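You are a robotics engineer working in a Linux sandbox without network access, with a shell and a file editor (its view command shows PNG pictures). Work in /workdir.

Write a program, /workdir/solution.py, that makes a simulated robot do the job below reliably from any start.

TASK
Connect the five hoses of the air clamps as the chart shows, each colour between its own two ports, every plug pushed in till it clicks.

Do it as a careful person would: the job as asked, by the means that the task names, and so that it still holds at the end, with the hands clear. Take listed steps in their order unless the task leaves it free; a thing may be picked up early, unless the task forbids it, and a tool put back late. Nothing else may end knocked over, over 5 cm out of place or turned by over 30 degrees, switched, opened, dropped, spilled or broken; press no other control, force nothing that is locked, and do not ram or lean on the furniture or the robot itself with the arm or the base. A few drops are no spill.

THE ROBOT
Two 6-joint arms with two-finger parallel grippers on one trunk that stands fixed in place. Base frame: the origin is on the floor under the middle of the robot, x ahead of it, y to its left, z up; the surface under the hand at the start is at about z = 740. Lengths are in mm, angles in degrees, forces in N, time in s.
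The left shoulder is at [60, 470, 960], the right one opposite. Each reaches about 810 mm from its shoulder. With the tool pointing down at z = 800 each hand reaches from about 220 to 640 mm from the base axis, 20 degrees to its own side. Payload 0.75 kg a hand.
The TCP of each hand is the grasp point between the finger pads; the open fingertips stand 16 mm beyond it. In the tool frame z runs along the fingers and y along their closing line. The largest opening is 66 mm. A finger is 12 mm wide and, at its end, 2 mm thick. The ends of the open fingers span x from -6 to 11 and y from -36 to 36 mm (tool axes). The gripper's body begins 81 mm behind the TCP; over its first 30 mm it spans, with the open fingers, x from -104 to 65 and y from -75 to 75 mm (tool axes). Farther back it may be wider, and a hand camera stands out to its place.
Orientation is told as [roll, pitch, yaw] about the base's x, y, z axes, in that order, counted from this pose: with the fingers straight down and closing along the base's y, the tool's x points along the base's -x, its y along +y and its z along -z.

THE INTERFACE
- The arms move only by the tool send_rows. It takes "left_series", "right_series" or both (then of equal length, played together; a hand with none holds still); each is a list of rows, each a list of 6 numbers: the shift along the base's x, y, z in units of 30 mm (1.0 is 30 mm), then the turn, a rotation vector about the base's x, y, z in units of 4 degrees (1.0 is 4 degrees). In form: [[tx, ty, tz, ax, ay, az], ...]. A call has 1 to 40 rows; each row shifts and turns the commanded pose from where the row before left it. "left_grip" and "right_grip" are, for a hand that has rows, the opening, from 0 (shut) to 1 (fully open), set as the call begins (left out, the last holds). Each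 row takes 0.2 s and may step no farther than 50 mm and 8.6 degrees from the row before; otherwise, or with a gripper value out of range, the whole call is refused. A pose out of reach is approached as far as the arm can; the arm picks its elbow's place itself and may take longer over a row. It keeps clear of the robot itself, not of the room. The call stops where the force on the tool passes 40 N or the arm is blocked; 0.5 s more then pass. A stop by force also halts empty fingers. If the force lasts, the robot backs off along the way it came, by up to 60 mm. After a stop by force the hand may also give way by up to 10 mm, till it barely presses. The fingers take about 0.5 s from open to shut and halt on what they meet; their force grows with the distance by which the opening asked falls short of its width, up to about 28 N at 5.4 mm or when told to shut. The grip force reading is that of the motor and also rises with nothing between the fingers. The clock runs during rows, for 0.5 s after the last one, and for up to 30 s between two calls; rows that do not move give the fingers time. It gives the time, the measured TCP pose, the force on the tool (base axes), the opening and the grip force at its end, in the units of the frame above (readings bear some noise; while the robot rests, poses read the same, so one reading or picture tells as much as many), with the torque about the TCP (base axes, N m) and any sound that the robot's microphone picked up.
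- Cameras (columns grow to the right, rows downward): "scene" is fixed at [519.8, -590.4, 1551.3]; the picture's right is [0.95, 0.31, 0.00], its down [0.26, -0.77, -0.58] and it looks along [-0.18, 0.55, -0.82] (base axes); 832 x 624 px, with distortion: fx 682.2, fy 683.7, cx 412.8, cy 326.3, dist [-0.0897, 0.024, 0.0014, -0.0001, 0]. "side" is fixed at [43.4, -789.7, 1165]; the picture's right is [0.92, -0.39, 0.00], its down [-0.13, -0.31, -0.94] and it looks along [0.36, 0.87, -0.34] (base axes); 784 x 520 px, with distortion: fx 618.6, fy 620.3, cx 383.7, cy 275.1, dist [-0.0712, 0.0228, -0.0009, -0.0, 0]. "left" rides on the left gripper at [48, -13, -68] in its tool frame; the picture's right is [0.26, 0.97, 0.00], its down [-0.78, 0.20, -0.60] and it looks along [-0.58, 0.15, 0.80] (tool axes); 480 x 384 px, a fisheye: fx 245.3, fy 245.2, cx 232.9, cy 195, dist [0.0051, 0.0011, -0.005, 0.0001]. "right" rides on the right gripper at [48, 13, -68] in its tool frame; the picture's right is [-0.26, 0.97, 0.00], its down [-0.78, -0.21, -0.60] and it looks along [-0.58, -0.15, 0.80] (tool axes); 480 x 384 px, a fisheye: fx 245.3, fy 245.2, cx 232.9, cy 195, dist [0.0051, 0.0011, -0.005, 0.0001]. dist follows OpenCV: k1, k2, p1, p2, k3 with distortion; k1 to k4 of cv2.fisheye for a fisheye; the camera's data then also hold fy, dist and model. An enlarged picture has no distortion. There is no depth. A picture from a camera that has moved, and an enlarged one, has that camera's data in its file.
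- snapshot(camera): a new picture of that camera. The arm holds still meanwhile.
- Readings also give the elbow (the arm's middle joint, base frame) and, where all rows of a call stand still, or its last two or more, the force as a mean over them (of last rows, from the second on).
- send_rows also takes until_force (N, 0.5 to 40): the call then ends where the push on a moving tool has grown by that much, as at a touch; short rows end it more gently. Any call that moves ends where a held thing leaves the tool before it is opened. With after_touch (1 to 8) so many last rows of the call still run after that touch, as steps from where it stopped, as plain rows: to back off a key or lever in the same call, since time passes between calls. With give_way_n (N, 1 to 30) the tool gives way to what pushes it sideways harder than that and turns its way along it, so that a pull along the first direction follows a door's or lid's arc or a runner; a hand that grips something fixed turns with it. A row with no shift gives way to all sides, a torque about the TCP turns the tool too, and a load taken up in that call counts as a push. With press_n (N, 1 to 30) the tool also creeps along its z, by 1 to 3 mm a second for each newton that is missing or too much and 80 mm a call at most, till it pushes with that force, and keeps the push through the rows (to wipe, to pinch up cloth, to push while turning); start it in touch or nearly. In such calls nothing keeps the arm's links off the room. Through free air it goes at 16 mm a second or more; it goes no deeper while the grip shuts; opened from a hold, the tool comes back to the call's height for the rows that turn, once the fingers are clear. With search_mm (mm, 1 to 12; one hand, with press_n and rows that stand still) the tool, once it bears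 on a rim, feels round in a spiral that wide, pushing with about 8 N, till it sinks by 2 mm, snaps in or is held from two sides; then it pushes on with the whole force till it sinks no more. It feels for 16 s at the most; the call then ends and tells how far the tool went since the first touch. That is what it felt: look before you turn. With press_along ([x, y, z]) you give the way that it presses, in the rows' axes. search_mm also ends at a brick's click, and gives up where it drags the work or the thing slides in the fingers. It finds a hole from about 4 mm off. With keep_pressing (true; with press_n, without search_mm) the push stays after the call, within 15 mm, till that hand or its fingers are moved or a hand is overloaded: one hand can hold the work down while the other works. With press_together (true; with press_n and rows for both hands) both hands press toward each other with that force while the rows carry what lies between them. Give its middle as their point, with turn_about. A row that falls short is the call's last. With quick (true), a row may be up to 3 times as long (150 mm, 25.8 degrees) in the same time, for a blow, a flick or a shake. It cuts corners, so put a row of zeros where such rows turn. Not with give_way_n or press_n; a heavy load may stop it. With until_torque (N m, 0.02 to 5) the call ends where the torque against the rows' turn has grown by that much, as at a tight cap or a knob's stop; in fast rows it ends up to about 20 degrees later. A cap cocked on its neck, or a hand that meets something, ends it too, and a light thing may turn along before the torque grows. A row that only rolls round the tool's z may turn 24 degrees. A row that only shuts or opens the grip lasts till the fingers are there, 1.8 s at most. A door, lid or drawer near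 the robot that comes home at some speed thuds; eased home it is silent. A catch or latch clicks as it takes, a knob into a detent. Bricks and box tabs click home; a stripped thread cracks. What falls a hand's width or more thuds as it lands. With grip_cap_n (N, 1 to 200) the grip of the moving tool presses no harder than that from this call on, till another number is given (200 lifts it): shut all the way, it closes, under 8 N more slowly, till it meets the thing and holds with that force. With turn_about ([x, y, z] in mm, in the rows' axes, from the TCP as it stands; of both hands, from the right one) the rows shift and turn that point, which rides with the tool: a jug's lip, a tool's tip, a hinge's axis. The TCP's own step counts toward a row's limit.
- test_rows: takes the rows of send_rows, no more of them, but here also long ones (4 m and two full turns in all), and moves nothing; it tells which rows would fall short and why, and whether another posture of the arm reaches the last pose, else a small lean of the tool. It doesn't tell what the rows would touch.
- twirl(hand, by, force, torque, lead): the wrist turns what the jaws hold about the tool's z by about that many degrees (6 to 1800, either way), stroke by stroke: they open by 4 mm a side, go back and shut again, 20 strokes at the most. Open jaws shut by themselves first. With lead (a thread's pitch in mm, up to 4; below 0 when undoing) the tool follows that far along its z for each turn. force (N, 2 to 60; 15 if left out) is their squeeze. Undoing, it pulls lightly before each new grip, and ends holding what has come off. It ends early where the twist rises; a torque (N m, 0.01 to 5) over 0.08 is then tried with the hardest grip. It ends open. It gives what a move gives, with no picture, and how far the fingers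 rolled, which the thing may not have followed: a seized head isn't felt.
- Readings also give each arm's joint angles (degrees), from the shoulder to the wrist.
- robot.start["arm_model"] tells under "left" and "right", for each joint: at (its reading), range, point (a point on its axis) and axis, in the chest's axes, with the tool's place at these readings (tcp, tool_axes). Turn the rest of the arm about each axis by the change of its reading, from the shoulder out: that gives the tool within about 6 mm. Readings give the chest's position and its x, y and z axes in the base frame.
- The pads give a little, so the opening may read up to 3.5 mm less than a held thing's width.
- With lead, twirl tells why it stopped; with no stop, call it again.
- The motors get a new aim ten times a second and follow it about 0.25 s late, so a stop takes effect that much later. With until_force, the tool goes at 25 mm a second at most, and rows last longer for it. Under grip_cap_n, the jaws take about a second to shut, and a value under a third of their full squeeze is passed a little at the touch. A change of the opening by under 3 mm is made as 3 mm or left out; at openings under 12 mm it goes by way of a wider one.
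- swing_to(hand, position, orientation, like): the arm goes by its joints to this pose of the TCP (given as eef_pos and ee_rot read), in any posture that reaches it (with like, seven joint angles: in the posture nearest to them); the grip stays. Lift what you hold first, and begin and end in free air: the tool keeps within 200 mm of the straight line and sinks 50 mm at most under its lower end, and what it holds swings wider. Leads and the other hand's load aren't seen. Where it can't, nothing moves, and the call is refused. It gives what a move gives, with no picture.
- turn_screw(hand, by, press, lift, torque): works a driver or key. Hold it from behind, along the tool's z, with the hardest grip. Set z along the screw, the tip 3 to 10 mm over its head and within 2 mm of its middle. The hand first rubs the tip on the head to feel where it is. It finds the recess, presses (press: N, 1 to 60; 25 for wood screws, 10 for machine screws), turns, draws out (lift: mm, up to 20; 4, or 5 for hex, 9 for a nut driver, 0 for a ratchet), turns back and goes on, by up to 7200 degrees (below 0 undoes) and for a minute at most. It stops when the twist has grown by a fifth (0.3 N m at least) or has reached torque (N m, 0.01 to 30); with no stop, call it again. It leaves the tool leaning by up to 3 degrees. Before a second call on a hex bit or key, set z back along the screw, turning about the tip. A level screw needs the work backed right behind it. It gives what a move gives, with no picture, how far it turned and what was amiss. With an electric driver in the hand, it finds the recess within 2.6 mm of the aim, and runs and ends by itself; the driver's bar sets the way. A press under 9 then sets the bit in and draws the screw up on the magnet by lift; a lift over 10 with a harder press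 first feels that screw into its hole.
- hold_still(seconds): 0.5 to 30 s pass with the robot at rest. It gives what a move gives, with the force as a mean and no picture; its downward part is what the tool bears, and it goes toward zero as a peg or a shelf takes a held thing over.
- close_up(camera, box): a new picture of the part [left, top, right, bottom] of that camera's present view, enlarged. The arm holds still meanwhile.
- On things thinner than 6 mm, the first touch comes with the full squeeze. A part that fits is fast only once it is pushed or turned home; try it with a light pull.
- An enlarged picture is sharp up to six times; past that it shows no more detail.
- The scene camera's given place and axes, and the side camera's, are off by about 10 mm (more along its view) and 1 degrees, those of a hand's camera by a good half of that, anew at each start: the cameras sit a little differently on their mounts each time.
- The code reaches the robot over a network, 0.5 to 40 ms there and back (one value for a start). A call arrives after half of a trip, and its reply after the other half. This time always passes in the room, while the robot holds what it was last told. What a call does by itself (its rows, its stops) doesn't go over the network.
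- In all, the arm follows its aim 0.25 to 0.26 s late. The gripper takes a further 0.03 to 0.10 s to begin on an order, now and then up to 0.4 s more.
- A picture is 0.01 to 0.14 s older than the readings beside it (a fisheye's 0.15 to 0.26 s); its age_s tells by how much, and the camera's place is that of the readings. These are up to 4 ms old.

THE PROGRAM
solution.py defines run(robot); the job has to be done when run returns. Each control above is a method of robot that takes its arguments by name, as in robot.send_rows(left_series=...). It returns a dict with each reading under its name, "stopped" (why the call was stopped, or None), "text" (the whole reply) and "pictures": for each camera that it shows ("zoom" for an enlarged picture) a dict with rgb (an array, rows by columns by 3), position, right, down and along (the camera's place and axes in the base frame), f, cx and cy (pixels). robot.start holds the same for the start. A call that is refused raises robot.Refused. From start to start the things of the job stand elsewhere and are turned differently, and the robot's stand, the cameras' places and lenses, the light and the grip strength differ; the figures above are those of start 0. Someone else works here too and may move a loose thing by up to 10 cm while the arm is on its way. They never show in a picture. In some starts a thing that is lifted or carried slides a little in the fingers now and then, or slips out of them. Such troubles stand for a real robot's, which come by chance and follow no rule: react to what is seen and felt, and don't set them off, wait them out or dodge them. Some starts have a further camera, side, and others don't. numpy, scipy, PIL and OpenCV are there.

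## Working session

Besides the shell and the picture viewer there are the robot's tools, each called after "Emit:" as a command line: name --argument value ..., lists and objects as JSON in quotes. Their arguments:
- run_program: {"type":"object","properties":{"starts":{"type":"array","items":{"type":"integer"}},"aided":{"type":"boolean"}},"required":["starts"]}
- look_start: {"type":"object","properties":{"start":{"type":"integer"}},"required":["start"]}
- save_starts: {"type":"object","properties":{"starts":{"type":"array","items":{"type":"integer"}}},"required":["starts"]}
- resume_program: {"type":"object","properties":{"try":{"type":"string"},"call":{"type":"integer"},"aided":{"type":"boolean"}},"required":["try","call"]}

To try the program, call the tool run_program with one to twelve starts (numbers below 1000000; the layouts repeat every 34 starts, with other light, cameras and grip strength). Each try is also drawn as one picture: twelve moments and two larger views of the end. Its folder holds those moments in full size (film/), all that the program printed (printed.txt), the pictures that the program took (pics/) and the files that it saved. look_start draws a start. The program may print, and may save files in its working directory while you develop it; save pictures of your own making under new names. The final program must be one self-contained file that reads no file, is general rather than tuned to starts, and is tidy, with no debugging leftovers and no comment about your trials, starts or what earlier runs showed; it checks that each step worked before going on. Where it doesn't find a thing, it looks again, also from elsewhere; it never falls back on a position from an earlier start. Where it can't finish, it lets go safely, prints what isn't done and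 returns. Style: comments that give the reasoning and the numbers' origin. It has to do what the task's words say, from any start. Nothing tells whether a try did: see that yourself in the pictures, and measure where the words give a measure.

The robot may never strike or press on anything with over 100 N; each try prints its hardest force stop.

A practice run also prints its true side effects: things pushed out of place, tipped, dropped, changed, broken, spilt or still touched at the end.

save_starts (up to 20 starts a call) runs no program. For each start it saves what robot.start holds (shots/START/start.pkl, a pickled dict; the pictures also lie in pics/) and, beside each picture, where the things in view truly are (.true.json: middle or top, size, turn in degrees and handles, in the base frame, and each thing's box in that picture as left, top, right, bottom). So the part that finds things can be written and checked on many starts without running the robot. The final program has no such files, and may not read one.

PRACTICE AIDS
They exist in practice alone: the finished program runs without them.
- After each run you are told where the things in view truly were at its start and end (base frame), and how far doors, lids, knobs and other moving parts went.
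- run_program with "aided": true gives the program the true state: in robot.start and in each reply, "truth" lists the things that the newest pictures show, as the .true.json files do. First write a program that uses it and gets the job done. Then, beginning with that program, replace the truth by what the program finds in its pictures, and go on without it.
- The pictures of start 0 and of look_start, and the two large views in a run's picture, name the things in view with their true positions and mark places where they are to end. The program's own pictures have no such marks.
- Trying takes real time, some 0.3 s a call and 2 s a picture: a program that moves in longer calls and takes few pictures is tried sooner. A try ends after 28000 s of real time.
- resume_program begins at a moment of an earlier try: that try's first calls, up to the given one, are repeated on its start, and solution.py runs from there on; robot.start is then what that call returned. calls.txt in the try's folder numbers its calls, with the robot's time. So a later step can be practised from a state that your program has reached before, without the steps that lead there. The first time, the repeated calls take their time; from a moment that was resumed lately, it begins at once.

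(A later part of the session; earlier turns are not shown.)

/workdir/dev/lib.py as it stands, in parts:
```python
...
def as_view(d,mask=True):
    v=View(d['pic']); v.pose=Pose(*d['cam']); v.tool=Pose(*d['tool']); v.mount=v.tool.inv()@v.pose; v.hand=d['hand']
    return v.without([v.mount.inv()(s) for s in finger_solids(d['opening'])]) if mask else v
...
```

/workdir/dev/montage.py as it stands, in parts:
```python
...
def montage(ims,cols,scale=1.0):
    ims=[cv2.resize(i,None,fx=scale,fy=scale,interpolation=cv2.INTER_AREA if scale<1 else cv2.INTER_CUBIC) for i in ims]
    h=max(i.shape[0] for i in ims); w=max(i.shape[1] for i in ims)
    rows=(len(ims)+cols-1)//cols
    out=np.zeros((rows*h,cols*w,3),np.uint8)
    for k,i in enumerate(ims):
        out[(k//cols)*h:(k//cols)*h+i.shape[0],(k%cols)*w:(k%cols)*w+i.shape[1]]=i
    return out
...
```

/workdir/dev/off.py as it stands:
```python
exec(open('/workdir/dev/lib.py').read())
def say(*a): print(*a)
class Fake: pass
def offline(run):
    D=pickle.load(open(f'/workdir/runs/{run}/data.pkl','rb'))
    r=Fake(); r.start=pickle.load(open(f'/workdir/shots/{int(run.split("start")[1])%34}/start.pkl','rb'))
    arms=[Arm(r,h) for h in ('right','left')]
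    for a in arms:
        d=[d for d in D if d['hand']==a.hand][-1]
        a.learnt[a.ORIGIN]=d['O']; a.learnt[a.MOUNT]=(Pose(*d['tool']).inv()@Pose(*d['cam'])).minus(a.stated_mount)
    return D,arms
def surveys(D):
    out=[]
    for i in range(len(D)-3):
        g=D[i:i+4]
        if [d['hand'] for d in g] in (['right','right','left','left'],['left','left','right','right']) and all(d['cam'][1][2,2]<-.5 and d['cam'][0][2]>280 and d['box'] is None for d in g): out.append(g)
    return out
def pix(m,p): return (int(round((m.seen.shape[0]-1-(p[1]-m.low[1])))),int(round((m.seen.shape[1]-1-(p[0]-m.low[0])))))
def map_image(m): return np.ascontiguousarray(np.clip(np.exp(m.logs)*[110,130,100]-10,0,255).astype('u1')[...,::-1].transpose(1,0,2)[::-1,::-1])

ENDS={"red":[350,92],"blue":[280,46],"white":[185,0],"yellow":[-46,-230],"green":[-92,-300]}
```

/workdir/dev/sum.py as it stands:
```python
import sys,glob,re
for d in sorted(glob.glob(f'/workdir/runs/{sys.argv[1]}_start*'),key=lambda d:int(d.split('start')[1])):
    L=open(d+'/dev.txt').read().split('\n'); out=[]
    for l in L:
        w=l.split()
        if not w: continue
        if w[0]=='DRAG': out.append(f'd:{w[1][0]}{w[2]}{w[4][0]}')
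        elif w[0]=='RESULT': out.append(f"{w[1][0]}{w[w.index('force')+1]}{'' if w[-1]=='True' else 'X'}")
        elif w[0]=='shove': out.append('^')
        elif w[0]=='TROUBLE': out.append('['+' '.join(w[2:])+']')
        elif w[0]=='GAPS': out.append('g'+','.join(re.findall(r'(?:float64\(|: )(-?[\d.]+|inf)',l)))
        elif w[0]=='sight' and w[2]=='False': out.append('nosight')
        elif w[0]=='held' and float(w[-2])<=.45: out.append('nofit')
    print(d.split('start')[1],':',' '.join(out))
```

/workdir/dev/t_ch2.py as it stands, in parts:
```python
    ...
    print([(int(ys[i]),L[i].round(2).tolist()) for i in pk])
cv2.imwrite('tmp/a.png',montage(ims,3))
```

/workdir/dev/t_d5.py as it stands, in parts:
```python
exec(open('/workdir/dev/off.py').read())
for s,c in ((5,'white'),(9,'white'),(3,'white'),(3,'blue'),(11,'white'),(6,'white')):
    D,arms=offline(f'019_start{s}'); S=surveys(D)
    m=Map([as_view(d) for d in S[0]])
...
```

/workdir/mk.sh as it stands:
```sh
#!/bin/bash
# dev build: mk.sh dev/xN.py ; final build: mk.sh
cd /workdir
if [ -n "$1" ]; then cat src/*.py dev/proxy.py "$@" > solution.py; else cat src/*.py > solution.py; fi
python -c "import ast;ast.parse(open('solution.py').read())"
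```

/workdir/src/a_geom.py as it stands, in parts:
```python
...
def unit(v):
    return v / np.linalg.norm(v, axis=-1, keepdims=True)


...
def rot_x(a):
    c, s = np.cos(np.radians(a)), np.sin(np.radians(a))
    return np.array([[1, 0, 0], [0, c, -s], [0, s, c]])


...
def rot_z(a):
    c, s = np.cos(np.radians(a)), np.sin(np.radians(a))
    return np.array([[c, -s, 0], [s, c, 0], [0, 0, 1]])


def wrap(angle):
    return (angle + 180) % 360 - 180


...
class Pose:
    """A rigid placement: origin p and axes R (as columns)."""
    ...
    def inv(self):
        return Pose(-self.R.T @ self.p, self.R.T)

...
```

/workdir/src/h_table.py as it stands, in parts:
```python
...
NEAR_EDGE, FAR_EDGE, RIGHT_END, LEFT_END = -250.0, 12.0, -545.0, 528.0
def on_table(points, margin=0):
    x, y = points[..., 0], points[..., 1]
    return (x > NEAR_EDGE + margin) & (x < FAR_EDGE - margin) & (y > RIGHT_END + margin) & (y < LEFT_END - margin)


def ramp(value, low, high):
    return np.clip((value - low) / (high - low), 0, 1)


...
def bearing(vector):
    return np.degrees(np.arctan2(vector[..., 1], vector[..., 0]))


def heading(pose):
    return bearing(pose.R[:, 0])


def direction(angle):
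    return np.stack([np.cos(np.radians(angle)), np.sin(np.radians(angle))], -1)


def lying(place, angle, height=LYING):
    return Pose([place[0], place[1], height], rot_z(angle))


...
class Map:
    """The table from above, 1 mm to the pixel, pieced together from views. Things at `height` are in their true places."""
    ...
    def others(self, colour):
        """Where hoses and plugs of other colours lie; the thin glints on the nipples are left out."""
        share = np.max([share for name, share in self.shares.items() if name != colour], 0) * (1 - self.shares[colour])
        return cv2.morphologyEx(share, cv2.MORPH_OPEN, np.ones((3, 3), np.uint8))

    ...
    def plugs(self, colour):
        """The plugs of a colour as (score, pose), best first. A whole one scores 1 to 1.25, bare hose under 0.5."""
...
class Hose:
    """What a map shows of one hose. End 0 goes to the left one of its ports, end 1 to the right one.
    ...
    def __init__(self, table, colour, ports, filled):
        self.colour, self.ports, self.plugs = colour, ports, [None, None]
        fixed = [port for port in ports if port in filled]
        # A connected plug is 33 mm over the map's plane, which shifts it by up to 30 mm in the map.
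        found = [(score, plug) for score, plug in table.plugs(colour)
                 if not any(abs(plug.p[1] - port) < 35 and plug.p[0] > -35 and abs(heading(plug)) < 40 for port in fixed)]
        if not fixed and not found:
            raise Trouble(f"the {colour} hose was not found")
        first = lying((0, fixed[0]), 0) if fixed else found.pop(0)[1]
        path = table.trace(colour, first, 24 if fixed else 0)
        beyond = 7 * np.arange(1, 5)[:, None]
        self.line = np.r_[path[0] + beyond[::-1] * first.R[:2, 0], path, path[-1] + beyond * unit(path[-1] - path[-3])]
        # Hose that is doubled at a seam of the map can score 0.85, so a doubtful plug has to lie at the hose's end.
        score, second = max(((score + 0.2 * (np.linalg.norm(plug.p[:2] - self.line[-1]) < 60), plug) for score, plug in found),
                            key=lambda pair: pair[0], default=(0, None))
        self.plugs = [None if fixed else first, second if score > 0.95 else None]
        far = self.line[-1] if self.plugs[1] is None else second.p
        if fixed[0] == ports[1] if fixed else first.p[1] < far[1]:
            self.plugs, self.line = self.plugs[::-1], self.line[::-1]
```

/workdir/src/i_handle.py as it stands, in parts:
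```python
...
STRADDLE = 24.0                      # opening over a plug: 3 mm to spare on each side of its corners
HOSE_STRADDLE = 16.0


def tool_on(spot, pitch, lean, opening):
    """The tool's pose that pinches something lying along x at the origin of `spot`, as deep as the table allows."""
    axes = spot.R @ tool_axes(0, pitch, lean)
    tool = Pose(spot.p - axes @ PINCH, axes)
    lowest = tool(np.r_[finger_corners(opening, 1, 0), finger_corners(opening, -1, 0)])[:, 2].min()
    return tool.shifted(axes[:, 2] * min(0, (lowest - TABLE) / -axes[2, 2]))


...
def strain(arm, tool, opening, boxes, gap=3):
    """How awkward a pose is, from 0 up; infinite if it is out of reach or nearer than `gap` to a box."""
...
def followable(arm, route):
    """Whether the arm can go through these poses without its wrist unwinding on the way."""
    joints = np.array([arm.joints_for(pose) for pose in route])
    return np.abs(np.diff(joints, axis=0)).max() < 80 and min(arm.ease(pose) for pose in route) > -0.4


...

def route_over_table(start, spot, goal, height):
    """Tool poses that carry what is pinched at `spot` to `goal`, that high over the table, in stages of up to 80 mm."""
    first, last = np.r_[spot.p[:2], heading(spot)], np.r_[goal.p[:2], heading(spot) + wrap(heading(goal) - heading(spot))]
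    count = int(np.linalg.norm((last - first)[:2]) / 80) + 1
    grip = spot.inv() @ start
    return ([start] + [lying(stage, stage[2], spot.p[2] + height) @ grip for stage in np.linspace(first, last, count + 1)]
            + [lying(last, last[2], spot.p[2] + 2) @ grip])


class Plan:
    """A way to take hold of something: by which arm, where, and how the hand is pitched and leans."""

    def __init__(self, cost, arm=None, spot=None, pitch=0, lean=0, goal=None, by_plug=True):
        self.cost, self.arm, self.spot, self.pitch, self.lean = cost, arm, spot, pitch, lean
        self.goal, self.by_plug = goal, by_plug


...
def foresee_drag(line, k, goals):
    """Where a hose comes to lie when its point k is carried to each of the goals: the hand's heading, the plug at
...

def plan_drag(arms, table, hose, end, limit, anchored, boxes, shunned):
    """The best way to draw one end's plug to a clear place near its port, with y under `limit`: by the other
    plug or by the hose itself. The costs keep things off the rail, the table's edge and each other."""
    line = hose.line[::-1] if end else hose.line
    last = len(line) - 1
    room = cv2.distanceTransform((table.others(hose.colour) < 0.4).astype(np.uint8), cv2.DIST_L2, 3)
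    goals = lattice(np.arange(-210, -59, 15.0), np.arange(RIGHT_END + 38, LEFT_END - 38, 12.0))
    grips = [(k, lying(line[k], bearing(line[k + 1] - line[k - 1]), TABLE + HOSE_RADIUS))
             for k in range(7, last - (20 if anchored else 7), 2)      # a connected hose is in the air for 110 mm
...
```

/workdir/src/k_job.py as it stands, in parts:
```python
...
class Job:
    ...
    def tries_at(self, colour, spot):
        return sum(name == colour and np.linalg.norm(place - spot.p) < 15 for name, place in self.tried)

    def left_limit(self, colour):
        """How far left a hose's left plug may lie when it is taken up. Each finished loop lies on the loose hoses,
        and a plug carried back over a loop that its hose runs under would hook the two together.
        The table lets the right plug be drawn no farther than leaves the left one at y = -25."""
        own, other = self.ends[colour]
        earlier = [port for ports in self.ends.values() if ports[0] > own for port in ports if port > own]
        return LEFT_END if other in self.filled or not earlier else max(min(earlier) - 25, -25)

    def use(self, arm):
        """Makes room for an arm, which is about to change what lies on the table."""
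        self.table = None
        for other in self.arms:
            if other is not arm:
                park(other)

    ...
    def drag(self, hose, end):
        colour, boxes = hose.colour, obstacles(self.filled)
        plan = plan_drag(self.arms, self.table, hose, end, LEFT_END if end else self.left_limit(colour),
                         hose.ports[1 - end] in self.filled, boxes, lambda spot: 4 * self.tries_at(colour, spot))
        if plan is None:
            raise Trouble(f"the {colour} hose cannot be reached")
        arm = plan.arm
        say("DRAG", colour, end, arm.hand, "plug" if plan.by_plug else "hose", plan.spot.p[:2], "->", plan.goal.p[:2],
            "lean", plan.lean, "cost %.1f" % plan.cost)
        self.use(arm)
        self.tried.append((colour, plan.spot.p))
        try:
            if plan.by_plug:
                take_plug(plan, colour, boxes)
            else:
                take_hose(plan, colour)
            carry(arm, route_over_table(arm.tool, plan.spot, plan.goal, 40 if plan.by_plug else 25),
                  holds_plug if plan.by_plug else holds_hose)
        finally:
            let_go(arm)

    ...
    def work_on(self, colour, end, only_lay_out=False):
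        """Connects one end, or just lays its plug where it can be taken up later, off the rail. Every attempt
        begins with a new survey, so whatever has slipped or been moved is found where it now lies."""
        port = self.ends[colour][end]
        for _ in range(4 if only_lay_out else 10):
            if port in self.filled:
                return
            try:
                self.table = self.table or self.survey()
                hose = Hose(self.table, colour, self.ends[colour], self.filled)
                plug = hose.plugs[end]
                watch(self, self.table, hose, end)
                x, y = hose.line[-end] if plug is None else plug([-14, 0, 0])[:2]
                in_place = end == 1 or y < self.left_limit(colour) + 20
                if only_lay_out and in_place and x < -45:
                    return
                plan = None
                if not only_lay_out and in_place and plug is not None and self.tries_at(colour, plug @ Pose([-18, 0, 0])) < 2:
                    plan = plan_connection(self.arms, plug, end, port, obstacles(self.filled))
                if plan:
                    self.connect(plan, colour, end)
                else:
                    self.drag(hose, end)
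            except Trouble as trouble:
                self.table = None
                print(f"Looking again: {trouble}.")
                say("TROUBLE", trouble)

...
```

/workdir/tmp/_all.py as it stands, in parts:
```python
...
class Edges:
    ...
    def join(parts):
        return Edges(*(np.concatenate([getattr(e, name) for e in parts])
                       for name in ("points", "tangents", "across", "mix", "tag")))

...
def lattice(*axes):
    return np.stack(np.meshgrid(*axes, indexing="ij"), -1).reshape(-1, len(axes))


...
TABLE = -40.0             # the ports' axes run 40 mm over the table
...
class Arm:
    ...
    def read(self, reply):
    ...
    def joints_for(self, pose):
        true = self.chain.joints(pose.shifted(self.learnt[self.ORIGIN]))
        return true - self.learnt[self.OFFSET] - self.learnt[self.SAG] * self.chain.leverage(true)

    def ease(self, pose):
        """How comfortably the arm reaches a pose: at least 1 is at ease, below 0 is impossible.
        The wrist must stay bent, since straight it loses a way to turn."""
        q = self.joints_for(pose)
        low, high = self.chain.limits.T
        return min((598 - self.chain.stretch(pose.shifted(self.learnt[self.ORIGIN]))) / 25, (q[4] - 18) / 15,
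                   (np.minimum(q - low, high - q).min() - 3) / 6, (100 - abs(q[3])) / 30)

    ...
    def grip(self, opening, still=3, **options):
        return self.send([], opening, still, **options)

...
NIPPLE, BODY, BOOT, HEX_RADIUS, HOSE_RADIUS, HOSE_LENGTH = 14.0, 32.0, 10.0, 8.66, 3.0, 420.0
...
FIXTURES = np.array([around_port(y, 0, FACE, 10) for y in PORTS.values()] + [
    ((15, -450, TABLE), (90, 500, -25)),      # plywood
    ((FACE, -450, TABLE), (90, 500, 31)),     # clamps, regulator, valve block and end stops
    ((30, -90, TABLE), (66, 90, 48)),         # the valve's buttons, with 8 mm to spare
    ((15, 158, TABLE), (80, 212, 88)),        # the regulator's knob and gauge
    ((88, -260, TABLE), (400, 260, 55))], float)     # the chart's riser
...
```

```bash
cd /workdir && python - <<'E'
import re
s=open('src/i_handle.py').read()
a=s.index('def route_over_table'); b=s.index('class Plan')
s=s[:a]+'''def route_over_table(start, spot, goal, roll, height):
    """Tool poses that carry what is pinched at `spot` to `goal`, that high over the table, in stages of
    up to 80 mm. On the way the hand rolls about it by `roll`."""
    first = np.r_[spot.p[:2], heading(spot), 0]
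    last = np.r_[goal.p[:2], heading(spot) + wrap(heading(goal) - heading(spot)), roll]
    count = int(np.linalg.norm((last - first)[:2]) / 80) + 1
    stages = [(stage, height) for stage in np.linspace(first, last, count + 1)] + [(last, 2)]
    return [start] + [lying(stage, stage[2], spot.p[2] + up) @ Pose(R=rot_x(stage[3])) @ spot.inv() @ start for stage, up in stages]


'''+s[b:]
s=s.replace('''    def __init__(self, cost, arm=None, spot=None, pitch=0, lean=0, goal=None, by_plug=True):
        self.cost, self.arm, self.spot, self.pitch, self.lean = cost, arm, spot, pitch, lean
        self.goal, self.by_plug = goal, by_plug
''','''    def __init__(self, cost, arm=None, spot=None, pitch=0, lean=0, by_plug=True, goal=None, roll=0):
        self.cost, self.arm, self.spot, self.pitch, self.lean, self.by_plug = cost, arm, spot, pitch, lean, by_plug
        self.goal, self.roll = goal, roll      # of a drag: where it ends, and how the lean changes until then
''')
a=s.index('def plan_drag')
s=s[:a]+'''def best_lean(arm, spot, opening, boxes):
    """The cost of the lean that suits a dragging hand best at a spot, and that lean. Beyond 25 degrees
    the upper finger passes over a hose."""
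    return min((strain(arm, tool_on(spot, DRAG_PITCH, lean, opening), opening, boxes) + (lean / 14) ** 2, lean)
               for lean in (0, -15, 15, -25, 25))


def rate_drags(table, room, line, k, goals, anchored):
    """For each goal of the hose's point k: the hand's heading, the plug's place, and a cost that keeps
    things off the rail, the table's edge and each other. `room` maps the distance to other hoses."""
    here, rest = line[k], 7 * (len(line) - 1 - k)
    angle, plug, possible = foresee_drag(line, k, goals)
    possible &= on_table(plug, 10)
    cost = (10 * ramp(plug[:, 0], -85, 0) + 10 * ramp(plug[:, 0], -180, -260) + 3 * ramp(table.at(room, plug), 40, 10)
            + 1.5 * ramp(goals[:, 0], -110, -60) + 1.5 * ramp(goals[:, 0], -170, -220) + 3 * ramp(table.at(room, goals), 40, 10)
            + 3 * ramp(table.at(room, here), 20, 6) + (np.linalg.norm(goals - here, axis=1) / 400) ** 2)
    if rest:      # what lies beyond the hand sticks out ahead of it, and is pushed together or pulled
        span, new_span = np.linalg.norm(here - line[-1]), np.linalg.norm(goals - line[-1], axis=1)
        cost += (1 + k / 30 + np.maximum(span - new_span, 0) / 100
                 + 6 * ramp(goals[:, 0] + min(rest, 130) * direction(angle)[:, 0], -200, -260))
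        if anchored:
            possible &= new_span < max(span, rest - 60)
        else:      # at worst the far plug is shoved straight on; it must not leave the table or hit the woodwork
            onward = unit(line[-1] - line[-4])
            shoved = line[-1] + np.maximum((goals - here) @ onward, 0)[:, None] * onward
            possible &= (shoved[:, 1] < LEFT_END - 10) & (shoved[:, 1] > min(RIGHT_END + 30, line[-1, 1] - 5))
            cost += 6 * ramp(shoved[:, 0], -200, -260)
    return angle, plug, np.where(possible, cost, np.inf)


def plan_drag(arms, table, hose, end, boxes, place_cost, grip_cost):
    """The best way to draw one end's plug to a clear place, by the other plug or by the hose itself.
    The two costs tell how bad a y is for that plug, and how bad a spot is to grip."""
    line, anchored = hose.line[::-1] if end else hose.line, hose.connected[1 - end]
    last = len(line) - 1
    room = cv2.distanceTransform((table.others(hose.colour) < 0.4).astype(np.uint8), cv2.DIST_L2, 3)
    goals = lattice(np.arange(-210, -59, 15.0), np.arange(RIGHT_END + 38, LEFT_END - 38, 12.0))
    grips = [(k, lying(line[k], bearing(line[k + 1] - line[k - 1]), TABLE + HOSE_RADIUS), HOSE_STRADDLE, (0, 180))
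             for k in range(7, last - (20 if anchored else 7), 2)      # a connected hose is in the air for 110 mm
             if table.at(table.shares[hose.colour], line[k - 1:k + 2]).min() > 0.5 and on_table(line[k], 4)]
    if hose.plugs[1 - end] is not None:
        grips.append((last, hose.plugs[1 - end] @ Pose([-18, 0, 0]), STRADDLE, (0,)))
    options = []
    for k, spot, opening, turns in grips:
        angle, plug, cost = rate_drags(table, room, np.r_[line[:k], [spot.p[:2]], line[k + 1:]], k, goals, anchored)
        cost += place_cost(plug[:, 1]) + grip_cost(spot) + (wrap(angle - heading(spot)) / 50) ** 2
        for arm, turn in itertools.product(arms, turns):
            start = spot @ Pose(R=rot_z(turn))
            take, lean = best_lean(arm, start, opening, boxes)
            options += [(Plan(cost[i] + take, arm, start, DRAG_PITCH, lean, k == last, lying(goals[i], angle[i] + turn, spot.p[2])),
                         opening) for i in np.argsort(cost)[:12]]
    best = Plan(np.inf)
    for plan, opening in sorted(options, key=lambda option: option[0].cost)[:300]:
        if plan.cost >= best.cost:
            break
        lay, lean = best_lean(plan.arm, plan.goal, opening, boxes)
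        plan.cost, plan.roll = plan.cost + lay, lean - plan.lean
        tool = tool_on(plan.spot, plan.pitch, plan.lean, opening)
        if plan.cost < best.cost and followable(plan.arm, route_over_table(tool, plan.spot, plan.goal, plan.roll, 40)):
            best = plan
    return best if best.arm else None
'''
s=s.replace('HOSE_STRADDLE = 16.0\n','HOSE_STRADDLE = 16.0\nDRAG_PITCH = 15.0                    # of a dragging hand: its camera then sees what is under the fingers\n')
open('src/i_handle.py','w').write(s)

s=open('src/h_table.py').read()
s=s.replace('''        self.colour, self.ports, self.plugs = colour, ports, [None, None]
''','''        self.colour, self.connected = colour, [port in filled for port in ports]
''').replace("if fixed[0] == ports[1] if fixed else first.p[1] < far[1]:","if not self.connected[0] if fixed else first.p[1] < far[1]:")
open('src/h_table.py','w').write(s)

s=open('src/k_job.py').read()
a=s.index('    def left_limit'); b=s.index('    def use(')
s=s[:a]+'''    def earlier_ports(self, colour):
        """The ports of the hoses that are connected before this one."""
        return [port for ports in self.ends.values() if ports[0] > self.ends[colour][0] for port in ports]

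    def left_limit(self, colour, end):
        """How far left a plug may lie when it is taken up. Each finished loop lies on the loose hoses,
        and a plug carried back over a loop that its hose runs under would hook the two together.
        The table lets a right plug be drawn no farther than leaves the left one at y = -25."""
        own, other = self.ends[colour]
        legs = [port for port in self.earlier_ports(colour) if port > own]
        return LEFT_END if end or other in self.filled or not legs else max(min(legs) - 25, -25)

    def place_cost(self, colour, end, y):
        """A plug is best laid before its own port, and not where another hose will hang over it."""
        beside = np.abs(y[:, None] - np.array(self.earlier_ports(colour))).min(1, initial=np.inf)
        return (((y - self.ends[colour][end]) / 120) ** 2 + np.maximum(y - self.left_limit(colour, end) + 8, 0) / 6
                + 3 * ramp(beside, 40, 20))

'''+s[b:]
s=s.replace('''        plan = plan_drag(self.arms, self.table, hose, end, LEFT_END if end else self.left_limit(colour),
                         hose.ports[1 - end] in self.filled, boxes, lambda spot: 4 * self.tries_at(colour, spot))
''','''        plan = plan_drag(self.arms, self.table, hose, end, boxes, lambda y: self.place_cost(colour, end, y),
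                         lambda spot: 4 * self.tries_at(colour, spot))
''').replace("route_over_table(arm.tool, plan.spot, plan.goal, 40 if","route_over_table(arm.tool, plan.spot, plan.goal, plan.roll, 40 if")
s=s.replace("in_place = end == 1 or y < self.left_limit(colour) + 20","in_place = y < self.left_limit(colour, end) + 20")
s=s.replace('"lean", plan.lean, "cost %.1f" % plan.cost)\n        self.use(arm)\n        self.tried.append((colour, plan.spot.p))\n        try:\n            if plan.by','"lean", plan.lean, plan.roll, "cost %.1f" % plan.cost)\n        self.use(arm)\n        self.tried.append((colour, plan.spot.p))\n        try:\n            if plan.by')
open('src/k_job.py','w').write(s)
E
head -30 src/a_geom.py; grep -n "\.ports" src/*.py
cat > dev/t_drag.py <<'E'
exec(open('/workdir/dev/off.py').read())
import time
ims=[]
job=Job.__new__(Job); job.ends=ENDS; job.filled=set()
for s in range(1,13):
    D,arms=offline(f'019_start{s}'); S=surveys(D)
    m=Map([as_view(d) for d in S[0]]); im=map_image(m); out=[]
    for c in list(ENDS)[:0:-1]:
        h=Hose(m,c,ENDS[c],set()); x,y=h.line[0]
        if y<job.left_limit(c,0)+20 and x<-45: continue
        t=time.time(); p=plan_drag(arms,m,h,0,FIXTURES,lambda y:job.place_cost(c,0,y),lambda s:0)
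        k=np.linalg.norm(h.line-p.spot.p[:2],axis=1).argmin(); k=len(h.line)-1 if p.by_plug else k
        plug=foresee_drag(h.line,k,p.goal.p[None,:2])[1][0]
        col=dict(green=(0,255,0),yellow=(0,255,255),white=(255,255,255),blue=(255,100,0))[c]
        cv2.arrowedLine(im,pix(m,p.spot.p),pix(m,p.goal.p),(255,0,255),2,tipLength=.08); cv2.circle(im,pix(m,plug),12,col,3); cv2.circle(im,pix(m,plug),15,(0,0,0),1)
        out.append(f'{c[0]} {p.arm.hand[0]} k{k} l{p.lean}/{p.roll} c{p.cost:.1f} {time.time()-t:.0f}s')
    print(s,' | '.join(out)); cv2.putText(im,str(s),(5,270),0,1,(255,255,255),2); ims.append(cv2.resize(im,None,fx=.48,fy=.48,interpolation=cv2.INTER_AREA))
cv2.imwrite('tmp/a.png',montage(ims,3))
E
```

```text
import copy

import cv2
import numpy as np
from scipy.spatial.transform import Rotation

# ---------------------------------------------------------------- geometry

def unit(v):
    return v / np.linalg.norm(v, axis=-1, keepdims=True)


def turn(vector):
    """Rotation matrix of a rotation vector in degrees."""
    return cv2.Rodrigues(np.radians(np.asarray(vector, float)))[0]


def turn_vector(matrix):
    return Rotation.from_matrix(matrix).as_rotvec(degrees=True)


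def rot_x(a):
    c, s = np.cos(np.radians(a)), np.sin(np.radians(a))
    return np.array([[1, 0, 0], [0, c, -s], [0, s, c]])


def rot_y(a):
    c, s = np.cos(np.radians(a)), np.sin(np.radians(a))
    return np.array([[c, 0, s], [0, 1, 0], [-s, 0, c]])
```

```bash
cd /workdir && sed -i 's/^import copy$/import copy\nimport itertools/' src/a_geom.py && ./mk.sh && python dev/t_drag.py
```

```text
1 g r k68 l0/0 c8.1 0s | y r k68 l0/0 c2.8 0s | w l k7 l0/0 c3.5 0s
2 g r k68 l0/0 c8.1 0s | y r k68 l0/0 c1.2 0s | b l k7 l0/0 c4.1 0s
3 g r k68 l0/0 c9.3 0s | y r k15 l-15/30 c7.6 0s | w r k68 l0/0 c4.0 0s | b r k68 l-15/15 c4.4 0s
4 g r k68 l0/0 c5.5 0s | y r k68 l0/0 c3.0 0s | w l k7 l0/0 c3.9 0s | b l k7 l0/0 c2.4 0s
5 g r k68 l0/0 c10.0 0s | y r k68 l0/0 c2.8 0s | w r k68 l0/0 c8.8 0s | b r k68 l0/0 c1.1 0s
6 g r k68 l0/0 c4.6 0s | y r k68 l0/0 c6.0 0s | w l k7 l-25/25 c6.4 0s | b l k7 l0/0 c1.9 0s
7 g r k68 l0/0 c7.1 0s | y r k68 l0/0 c1.6 0s | b r k68 l0/0 c1.8 0s
8 g r k68 l-15/0 c11.8 0s | y r k68 l0/-15 c1.8 0s | b l k7 l-15/15 c2.9 0s
9 g r k68 l0/0 c8.0 0s | y r k68 l0/0 c8.9 0s | w r k68 l0/0 c5.2 0s | b l k7 l0/0 c2.5 0s
10 g r k57 l0/0 c5.7 0s | y r k68 l0/0 c0.3 0s | b l k7 l0/0 c3.2 0s
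11 g r k68 l0/0 c8.3 0s | y r k68 l0/0 c4.5 0s | w r k49 l0/0 c4.7 0s
12 g r k68 l0/0 c6.4 0s | y r k68 l0/0 c1.9 0s | w l k7 l-15/15 c4.8 0s
```

View /workdir/tmp/a.png

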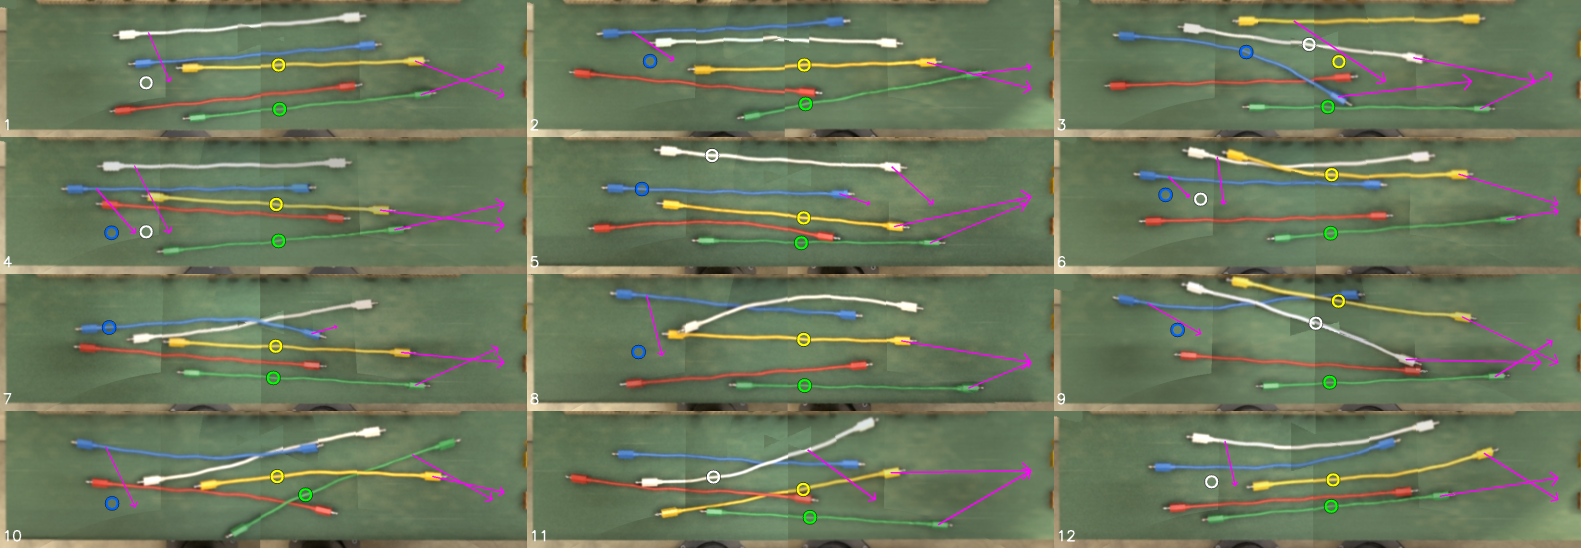

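```bash
cd /workdir && cat > dev/t_d5.py <<'E'
exec(open('/workdir/dev/off.py').read())
job=Job.__new__(Job); job.ends=ENDS; job.filled=set()
for s,c in ((5,'white'),):
    D,arms=offline(f'019_start{s}'); S=surveys(D)
    m=Map([as_view(d) for d in S[0]])
    h=Hose(m,c,ENDS[c],set()); line=h.line
    room = cv2.distanceTransform((m.others(c) < 0.4).astype(np.uint8), cv2.DIST_L2, 3)
    goals = lattice(np.arange(-210, -59, 15.0), np.arange(RIGHT_END + 38, LEFT_END - 38, 12.0))
    for k in (7,9,11,13,17):
        spot=lying(line[k], bearing(line[k + 1] - line[k - 1]), TABLE + HOSE_RADIUS)
        angle,plug,cost=rate_drags(m,room,line,k,goals,False); cost+=job.place_cost(c,0,plug[:,1])
        i=cost.argmin(); print(k,line[k].round(),m.at(room,line[k]),on_table(line[k],4),goals[i],plug[i].round(),cost[i],m.at(room,plug[i]),best_lean(arms[1],spot@Pose(R=rot_z(180)),16,FIXTURES),best_lean(arms[1],lying(goals[i],angle[i]+180,spot.p[2]),16,FIXTURES))
        st=spot@Pose(R=rot_z(180)); r=route_over_table(tool_on(st,15,-25,16),st,lying(goals[i],angle[i]+180,spot.p[2]),25,40)
        print('   ',followable(arms[1],r),[round(arms[1].ease(p),1) for p in r],np.array([arms[1].joints_for(p) for p in r]).round())
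E
python dev/t_d5.py
```

```text
7 [-14. 201.] 71.625 True [-150.  177.] [-143.  226.] 7.409856631703992 11.702814 (np.float64(3.6183807044425618), -25) (0.0, 0)
    True [np.float64(1.2), np.float64(1.9), np.float64(2.6), np.float64(3.0), np.float64(2.8)] [[ 49.  40.  94. -42.  44. 165.]
 [ 49.  35.  95. -39.  48. 160.]
 [ 53.  33.  95. -23.  56. 151.]
 [ 57.  33.  94. -11.  65. 145.]
 [ 57.  38.  94. -11.  60. 146.]]
9 [-16. 188.] 70.63665 True [-150.  153.] [-141.  215.] 7.454825750949521 12.342749 (np.float64(3.307974681133157), -25) (0.0, 0)
    True [np.float64(1.2), np.float64(1.9), np.float64(2.6), np.float64(3.0), np.float64(3.0)] [[ 51.  42.  92. -41.  46. 165.]
 [ 51.  37.  92. -38.  50. 160.]
 [ 55.  35.  90. -23.  59. 151.]
 [ 59.  36.  88. -10.  68. 145.]
 [ 59.  41.  88. -11.  63. 146.]]
11 [-18. 174.] 70.013435 True [-165.  153.] [-154.  229.] 7.663057337291997 1.4623438 (np.float64(3.1899960072746802), -25) (0.0, 0)
    True [np.float64(1.0), np.float64(1.6), np.float64(2.6), np.float64(3.0), np.float64(3.0)] [[ 52.  44.  87. -38.  50. 166.]
 [ 52.  39.  87. -36.  54. 162.]
 [ 56.  36.  89. -22.  61. 155.]
 [ 60.  35.  90.  -9.  67. 149.]
 [ 60.  40.  90. -10.  63. 150.]]
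13 [-19. 160.] 69.08828 True [-120.   93.] [-67. 167.] 8.716808820301155 23.039375 (np.float64(3.217874363150485), -25) (0.0, 0)
    True [np.float64(0.9), np.float64(1.5), np.float64(2.6), np.float64(2.9), np.float64(2.8)] [[ 53.  46.  83. -37.  53. 167.]
 [ 53.  41.  83. -35.  57. 163.]
 [ 56.  40.  81. -23.  60. 140.]
 [ 61.  44.  72. -14.  70. 121.]
 [ 61.  48.  73. -15.  66. 122.]]
17 [-19. 132.] 67.18157 True [-120.   69.] [-57. 170.] 8.817386627146874 32.38047 (np.float64(1.9741278147476127), -15) (0.0, 0)
    True [np.float64(0.9), np.float64(1.4), np.float64(2.6), np.float64(2.1), np.float64(2.1)] [[ 55.  50.  74. -34.  59. 166.]
 [ 55.  46.  74. -33.  62. 164.]
 [ 58.  45.  72. -22.  65. 143.]
 [ 62.  49.  63. -13.  76. 124.]
 [ 62.  53.  63. -14.  72. 125.]]
```

```bash
cd /workdir && sed -i 's/cost = (10 \* ramp(plug\[:, 0\], -85, 0) + /cost = (20 * ramp(plug[:, 0], -85, -25) ** 2 + /' src/i_handle.py && ./mk.sh && python dev/t_drag.py && ./mk.sh dev/x9.py
```

```text
1 g r k68 l0/0 c8.1 0s | y r k68 l0/0 c2.8 0s | w l k7 l0/0 c3.5 0s
2 g r k68 l0/0 c8.1 0s | y r k68 l0/0 c1.2 0s | b l k7 l0/0 c4.1 0s
3 g r k68 l0/0 c9.3 0s | y r k15 l-15/30 c7.6 0s | w r k68 l0/0 c3.4 0s | b r k68 l-15/15 c4.3 0s
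4 g r k68 l0/0 c5.5 0s | y r k68 l0/0 c3.0 0s | w l k7 l0/0 c3.9 0s | b l k7 l0/0 c2.4 0s
5 g r k68 l0/0 c10.0 0s | y r k68 l0/0 c2.8 0s | w l k9 l-25/25 c10.8 0s | b r k68 l0/0 c1.1 0s
6 g r k68 l0/0 c4.6 0s | y r k68 l0/0 c6.7 0s | w l k7 l-25/25 c6.4 0s | b l k7 l0/0 c1.9 0s
7 g r k68 l0/0 c7.1 0s | y r k68 l0/0 c1.6 0s | b r k68 l0/0 c1.8 0s
8 g r k68 l-15/0 c11.8 0s | y r k68 l0/-15 c1.8 0s | b l k7 l-15/15 c2.9 0s
9 g r k68 l0/0 c8.0 0s | y r k33 l15/-15 c11.8 0s | w r k68 l0/0 c4.8 0s | b l k7 l0/0 c2.5 0s
10 g r k57 l0/0 c5.7 0s | y r k68 l0/0 c0.3 0s | b l k7 l0/0 c3.0 0s
11 g r k68 l0/0 c8.3 0s | y r k68 l0/0 c4.5 0s | w r k49 l0/0 c4.7 0s
12 g r k68 l0/0 c6.4 0s | y r k68 l0/0 c1.9 0s | w l k7 l-15/15 c4.8 0s
```

Emit:
run_program --starts '[5,6,3,9,13,16]'

```text
start 5: the program ran to its end; ended at 957 s after 652 calls; force stops 1, the hardest at 40 N; side effects: none; picture: runs/022_start5/film.png
truly, at the start (base frame, mm): green air hose middle [253.0, -100.0, 744.0]; green hose plug middle [256.0, 136.0, 747.0], turned -140.0 degrees; green hose plug middle [251.0, -336.0, 747.0], turned -17.0 degrees; red air hose middle [288.0, 116.0, 745.0]; red hose plug middle [281.0, 351.0, 747.0], turned 3.0 degrees; red hose plug middle [264.0, -118.0, 748.0], turned 171.0 degrees; yellow air hose middle [309.0, -26.0, 744.0]; yellow hose plug middle [331.0, 209.0, 747.0], turned 70.0 degrees; yellow hose plug middle [286.0, -261.0, 747.0], turned 107.0 degrees; blue air hose middle [359.0, 87.0, 744.0]; blue hose plug middle [364.0, 323.0, 747.0], turned -50.0 degrees; blue hose plug middle [353.0, -148.0, 747.0], turned -33.0 degrees; white air hose middle [425.0, -21.0, 744.0]; white hose plug middle [441.0, 214.0, 747.0], turned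 -51.0 degrees; white hose plug middle [409.0, -256.0, 747.0], turned 17.0 degrees; hose chart middle [643.0, -35.0, 963.0], turned -90.0 degrees
truly, at the end (base frame, mm): green air hose middle [323.0, -230.0, 762.0]; green hose plug middle [439.0, -127.0, 780.0], turned 90.0 degrees; green hose plug middle [439.0, -335.0, 780.0], turned 89.0 degrees; red air hose middle [329.0, 188.0, 764.0]; red hose plug middle [439.0, 315.0, 780.0], turned -89.0 degrees; red hose plug middle [440.0, 57.0, 780.0], turned -91.0 degrees; yellow air hose middle [320.0, -174.0, 761.0]; yellow hose plug middle [439.0, -81.0, 780.0], turned -53.0 degrees; yellow hose plug middle [439.0, -265.0, 780.0], turned 101.0 degrees; blue air hose middle [326.0, 129.0, 763.0]; blue hose plug middle [439.0, 245.0, 779.0], turned -19.0 degrees; blue hose plug middle [440.0, 11.0, 780.0], turned -91.0 degrees; white air hose middle [320.0, 54.0, 762.0]; white hose plug middle [440.0, 150.0, 780.0], turned 90.0 degrees; white hose plug middle [439.0, -35.0, 780.0], turned 28.0 degrees; wooden riser middle [285.0, -640.0, 746.0], turned -90.0 degrees
Looking again: the white plug is not where it was seen.
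Looking again: the white plug is not where it was seen.
All five hoses are connected.
maps 22 real 906

start 6: the program ran to its end; ended at 787 s after 537 calls; force stops 1, the hardest at 40 N; side effects: none; picture: runs/022_start6/film.png
truly, at the start (base frame, mm): green air hose middle [332.0, -152.0, 744.0]; green hose plug middle [312.0, 83.0, 747.0], turned -42.0 degrees; green hose plug middle [351.0, -387.0, 747.0], turned 26.0 degrees; red air hose middle [352.0, 115.0, 744.0]; red hose plug middle [346.0, 351.0, 747.0], turned -34.0 degrees; red hose plug middle [357.0, -121.0, 747.0], turned -88.0 degrees; yellow air hose middle [449.0, -52.0, 745.0]; yellow hose plug middle [484.0, 180.0, 748.0], turned -107.0 degrees; yellow hose plug middle [444.0, -288.0, 747.0], turned 64.0 degrees; blue air hose middle [430.0, 127.0, 744.0]; blue hose plug middle [442.0, 363.0, 747.0], turned 32.0 degrees; blue hose plug middle [422.0, -109.0, 747.0], turned 23.0 degrees; white air hose middle [470.0, 28.0, 744.0]; white hose plug middle [489.0, 262.0, 747.0], turned 12.0 degrees; white hose plug middle [481.0, -208.0, 747.0], turned 99.0 degrees; hose chart middle [693.0, 15.0, 963.0], turned -90.0 degrees
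truly, at the end (base frame, mm): green air hose middle [372.0, -181.0, 765.0]; green hose plug middle [489.0, -77.0, 780.0], turned -59.0 degrees; green hose plug middle [489.0, -285.0, 780.0], turned 88.0 degrees; red air hose middle [380.0, 236.0, 766.0]; red hose plug middle [490.0, 365.0, 780.0], turned -73.0 degrees; red hose plug middle [490.0, 107.0, 780.0], turned -172.0 degrees; yellow air hose middle [372.0, -124.0, 761.0]; yellow hose plug middle [490.0, -31.0, 780.0], turned 89.0 degrees; yellow hose plug middle [490.0, -215.0, 780.0], turned 91.0 degrees; blue air hose middle [376.0, 177.0, 763.0]; blue hose plug middle [490.0, 295.0, 780.0], turned 87.0 degrees; blue hose plug middle [489.0, 61.0, 780.0], turned -162.0 degrees; white air hose middle [371.0, 105.0, 760.0]; white hose plug middle [489.0, 200.0, 780.0], turned 88.0 degrees; white hose plug middle [490.0, 15.0, 780.0], turned 89.0 degrees; wooden riser middle [335.0, -590.0, 746.0], turned -90.0 degrees
All five hoses are connected.
maps 19 real 752

start 3: the program ran to its end; ended at 820 s after 571 calls; force stops 2, the hardest at 40 N; side effects: none; picture: runs/022_start3/film.png
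truly, at the start (base frame, mm): green air hose middle [297.0, -147.0, 744.0]; green hose plug middle [300.0, 89.0, 747.0], turned 53.0 degrees; green hose plug middle [296.0, -383.0, 747.0], turned 67.0 degrees; red air hose middle [351.0, 139.0, 744.0]; red hose plug middle [343.0, 375.0, 747.0], turned 50.0 degrees; red hose plug middle [360.0, -97.0, 747.0], turned 93.0 degrees; yellow air hose middle [480.0, -126.0, 744.0]; yellow hose plug middle [478.0, 110.0, 747.0], turned 155.0 degrees; yellow hose plug middle [483.0, -362.0, 747.0], turned 153.0 degrees; blue air hose middle [407.0, 127.0, 746.0]; blue hose plug middle [446.0, 357.0, 747.0], turned -179.0 degrees; blue hose plug middle [315.0, -88.0, 748.0], turned -121.0 degrees; white air hose middle [432.0, -11.0, 744.0]; white hose plug middle [462.0, 223.0, 747.0], turned 81.0 degrees; white hose plug middle [401.0, -245.0, 747.0], turned 44.0 degrees; hose chart middle [693.0, -35.0, 963.0], turned -90.0 degrees
truly, at the end (base frame, mm): green air hose middle [373.0, -232.0, 764.0]; green hose plug middle [489.0, -127.0, 780.0], turned -12.0 degrees; green hose plug middle [490.0, -335.0, 780.0], turned 88.0 degrees; red air hose middle [379.0, 186.0, 766.0]; red hose plug middle [490.0, 315.0, 780.0], turned 87.0 degrees; red hose plug middle [489.0, 57.0, 780.0], turned -95.0 degrees; yellow air hose middle [371.0, -173.0, 760.0]; yellow hose plug middle [490.0, -81.0, 780.0], turned 31.0 degrees; yellow hose plug middle [490.0, -265.0, 780.0], turned -92.0 degrees; blue air hose middle [376.0, 130.0, 763.0]; blue hose plug middle [490.0, 245.0, 780.0], turned 11.0 degrees; blue hose plug middle [489.0, 11.0, 780.0], turned -91.0 degrees; white air hose middle [371.0, 61.0, 760.0]; white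 hose plug middle [489.0, 150.0, 780.0], turned 39.0 degrees; white hose plug middle [490.0, -35.0, 780.0], turned -90.0 degrees; wooden riser middle [335.0, -640.0, 746.0], turned -90.0 degrees
All five hoses are connected.
maps 19 real 768

start 9: the program ran to its end; ended at 842 s after 564 calls; force stops 2, the hardest at 40 N; side effects: none; picture: runs/022_start9/film.png
truly, at the start (base frame, mm): green air hose middle [299.0, -177.0, 744.0]; green hose plug middle [289.0, 59.0, 747.0], turned -49.0 degrees; green hose plug middle [308.0, -413.0, 747.0], turned 23.0 degrees; red air hose middle [336.0, -6.0, 744.0]; red hose plug middle [352.0, 230.0, 747.0], turned -40.0 degrees; red hose plug middle [320.0, -241.0, 747.0], turned -3.0 degrees; yellow air hose middle [463.0, -110.0, 746.0]; yellow hose plug middle [506.0, 122.0, 747.0], turned 170.0 degrees; yellow hose plug middle [431.0, -344.0, 747.0], turned -8.0 degrees; blue air hose middle [464.0, 123.0, 744.0]; blue hose plug middle [468.0, 358.0, 747.0], turned 7.0 degrees; blue hose plug middle [478.0, -112.0, 747.0], turned 44.0 degrees; white air hose middle [426.0, -10.0, 746.0]; white hose plug middle [494.0, 216.0, 748.0], turned -16.0 degrees; white hose plug middle [342.0, -230.0, 747.0], turned 159.0 degrees; hose chart middle [693.0, -35.0, 963.0], turned -90.0 degrees
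truly, at the end (base frame, mm): green air hose middle [373.0, -231.0, 764.0]; green hose plug middle [490.0, -127.0, 780.0], turned 35.0 degrees; green hose plug middle [490.0, -335.0, 780.0], turned 89.0 degrees; red air hose middle [380.0, 186.0, 765.0]; red hose plug middle [489.0, 315.0, 780.0], turned 85.0 degrees; red hose plug middle [490.0, 57.0, 780.0], turned 136.0 degrees; yellow air hose middle [371.0, -172.0, 761.0]; yellow hose plug middle [490.0, -81.0, 780.0], turned 89.0 degrees; yellow hose plug middle [489.0, -265.0, 780.0], turned 90.0 degrees; blue air hose middle [377.0, 126.0, 763.0]; blue hose plug middle [490.0, 245.0, 780.0], turned 85.0 degrees; blue hose plug middle [490.0, 10.0, 780.0], turned -91.0 degrees; white air hose middle [370.0, 55.0, 762.0]; white hose plug middle [489.0, 150.0, 779.0], turned -89.0 degrees; white hose plug middle [489.0, -35.0, 780.0], turned -88.0 degrees; wooden riser middle [335.0, -640.0, 746.0], turned -90.0 degrees
All five hoses are connected.
maps 19 real 823

start 13: the program ran to its end; ended at 847 s after 576 calls; force stops 2, the hardest at 40 N; side effects: none; picture: runs/022_start13/film.png
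truly, at the start (base frame, mm): green air hose middle [323.0, -76.0, 745.0]; green hose plug middle [332.0, 158.0, 747.0], turned 173.0 degrees; green hose plug middle [351.0, -310.0, 747.0], turned 9.0 degrees; red air hose middle [282.0, 40.0, 744.0]; red hose plug middle [282.0, 276.0, 747.0], turned 14.0 degrees; red hose plug middle [283.0, -196.0, 747.0], turned 20.0 degrees; yellow air hose middle [368.0, 1.0, 744.0]; yellow hose plug middle [358.0, 237.0, 747.0], turned 157.0 degrees; yellow hose plug middle [377.0, -235.0, 747.0], turned 155.0 degrees; blue air hose middle [428.0, 57.0, 744.0]; blue hose plug middle [426.0, 293.0, 747.0], turned -48.0 degrees; blue hose plug middle [430.0, -179.0, 747.0], turned -32.0 degrees; white air hose middle [475.0, -117.0, 744.0]; white hose plug middle [461.0, 118.0, 747.0], turned -43.0 degrees; white hose plug middle [488.0, -353.0, 747.0], turned 24.0 degrees; hose chart middle [693.0, -85.0, 963.0], turned -90.0 degrees
truly, at the end (base frame, mm): green air hose middle [373.0, -280.0, 766.0]; green hose plug middle [490.0, -177.0, 780.0], turned 89.0 degrees; green hose plug middle [489.0, -385.0, 781.0], turned 89.0 degrees; red air hose middle [381.0, 135.0, 759.0]; red hose plug middle [490.0, 265.0, 780.0], turned -55.0 degrees; red hose plug middle [490.0, 7.0, 780.0], turned 97.0 degrees; yellow air hose middle [371.0, -223.0, 760.0]; yellow hose plug middle [490.0, -131.0, 780.0], turned 15.0 degrees; yellow hose plug middle [489.0, -315.0, 780.0], turned 97.0 degrees; blue air hose middle [376.0, 76.0, 764.0]; blue hose plug middle [490.0, 195.0, 780.0], turned -59.0 degrees; blue hose plug middle [489.0, -39.0, 780.0], turned 90.0 degrees; white air hose middle [370.0, 10.0, 760.0]; white hose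 plug middle [490.0, 100.0, 780.0], turned -88.0 degrees; white hose plug middle [489.0, -85.0, 780.0], turned -90.0 degrees; wooden riser middle [335.0, -690.0, 746.0], turned -90.0 degrees
Looking again: the white plug is not where it was seen.
Looking again: the white plug is not where it was seen.
All five hoses are connected.
maps 21 real 815

start 16: the program ran to its end; ended at 842 s after 568 calls; force stops 3, the hardest at 40 N; side effects: none; picture: runs/022_start16/film.png
truly, at the start (base frame, mm): green air hose middle [282.0, -26.0, 744.0]; green hose plug middle [286.0, 210.0, 747.0], turned -48.0 degrees; green hose plug middle [278.0, -262.0, 747.0], turned 20.0 degrees; red air hose middle [396.0, 174.0, 744.0]; red hose plug middle [438.0, 407.0, 747.0], turned 32.0 degrees; red hose plug middle [353.0, -58.0, 747.0], turned 96.0 degrees; yellow air hose middle [404.0, -103.0, 745.0]; yellow hose plug middle [355.0, 127.0, 748.0], turned -75.0 degrees; yellow hose plug middle [430.0, -337.0, 747.0], turned 138.0 degrees; blue air hose middle [387.0, -17.0, 748.0]; blue hose plug middle [389.0, 214.0, 748.0], turned -171.0 degrees; blue hose plug middle [311.0, -234.0, 747.0], turned -33.0 degrees; white air hose middle [478.0, -94.0, 744.0]; white hose plug middle [473.0, 142.0, 747.0], turned -46.0 degrees; white hose plug middle [483.0, -330.0, 747.0], turned 22.0 degrees; hose chart middle [693.0, -35.0, 963.0], turned -90.0 degrees
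truly, at the end (base frame, mm): green air hose middle [373.0, -231.0, 763.0]; green hose plug middle [490.0, -127.0, 780.0], turned -43.0 degrees; green hose plug middle [490.0, -335.0, 779.0], turned 98.0 degrees; red air hose middle [380.0, 185.0, 766.0]; red hose plug middle [490.0, 315.0, 780.0], turned 86.0 degrees; red hose plug middle [490.0, 57.0, 780.0], turned 105.0 degrees; yellow air hose middle [370.0, -173.0, 762.0]; yellow hose plug middle [489.0, -81.0, 780.0], turned -91.0 degrees; yellow hose plug middle [490.0, -265.0, 780.0], turned -89.0 degrees; blue air hose middle [377.0, 126.0, 764.0]; blue hose plug middle [489.0, 245.0, 780.0], turned 90.0 degrees; blue hose plug middle [489.0, 11.0, 780.0], turned 90.0 degrees; white air hose middle [370.0, 54.0, 761.0]; white hose plug middle [489.0, 150.0, 780.0], turned -91.0 degrees; white hose plug middle [489.0, -35.0, 780.0], turned -89.0 degrees; wooden riser middle [335.0, -640.0, 746.0], turned -90.0 degrees
Looking again: the fingers missed the red plug.
All five hoses are connected.
maps 18 real 835
```

```bash
cd /workdir && python dev/sum.py 022 | cut -c1-400
```

```text
3 : d:g0p d:y0h d:w0p d:b0p l16 l16 l18 r20 d:w0h l16 ^ r18X g2.5 r16 g0.0 r18 r18 r18 r16 g1.0,0.0 g0.5,1.0 g2.0,-0.5 g-1.0,1.0 g1.0,-0.5
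5 : d:g0h d:y0p d:w0h d:b0p l24 l20 l16 ^ r22X g4.0 g4.0 l18 g-0.5 [white plug is not where it was seen] [white plug is not where it was seen] d:w0p l18 r18 ^ r26X g2.5 r16 g0.0 r18 d:g0h r18 r18 g2.0,1.0 g0.5,0.5 g1.0,2.0 g0.0,0.5 g-0.5,1.0
6 : d:g0p d:y0p d:y0h d:w0h d:b0p l18 l16 l16 l16 l16 ^ r18 r18 r18 r16 r16 g-0.5,0.5 g0.5,0.5 g0.5,-1.0 g1.5,0.0 g1.5,0.5
9 : d:g0p d:y0h d:w0h d:b0h l16 l18 l8X l16 ^ r18 l20 r12 d:y0p r16 r8X r16 r16 r8X r16 g0.5,0.5 g0.5,1.5 g0.0,0.5 g2.0,1.0 g2.0,0.0
13 : d:g0p d:y0p d:w0h d:b0h l22 l16 l18 ^ r20 [white plug is not where it was seen] [white plug is not where it was seen] d:w0p l18 r18 r22 r18 r16 r18 g1.0,1.0 g0.0,1.0 g1.0,1.0 g-0.5,0.0 g1.0,0.0
16 : d:g0p d:y0p d:w0h l18 [fingers missed the red plug] l16 l16 r8X r16 ^ l22X g1.5 l12 g1.0 r20 r18 r18 r18 r18 g-0.5,1.0 g1.0,1.5 g1.5,1.0 g0.5,0.0 g1.0,0.0
```

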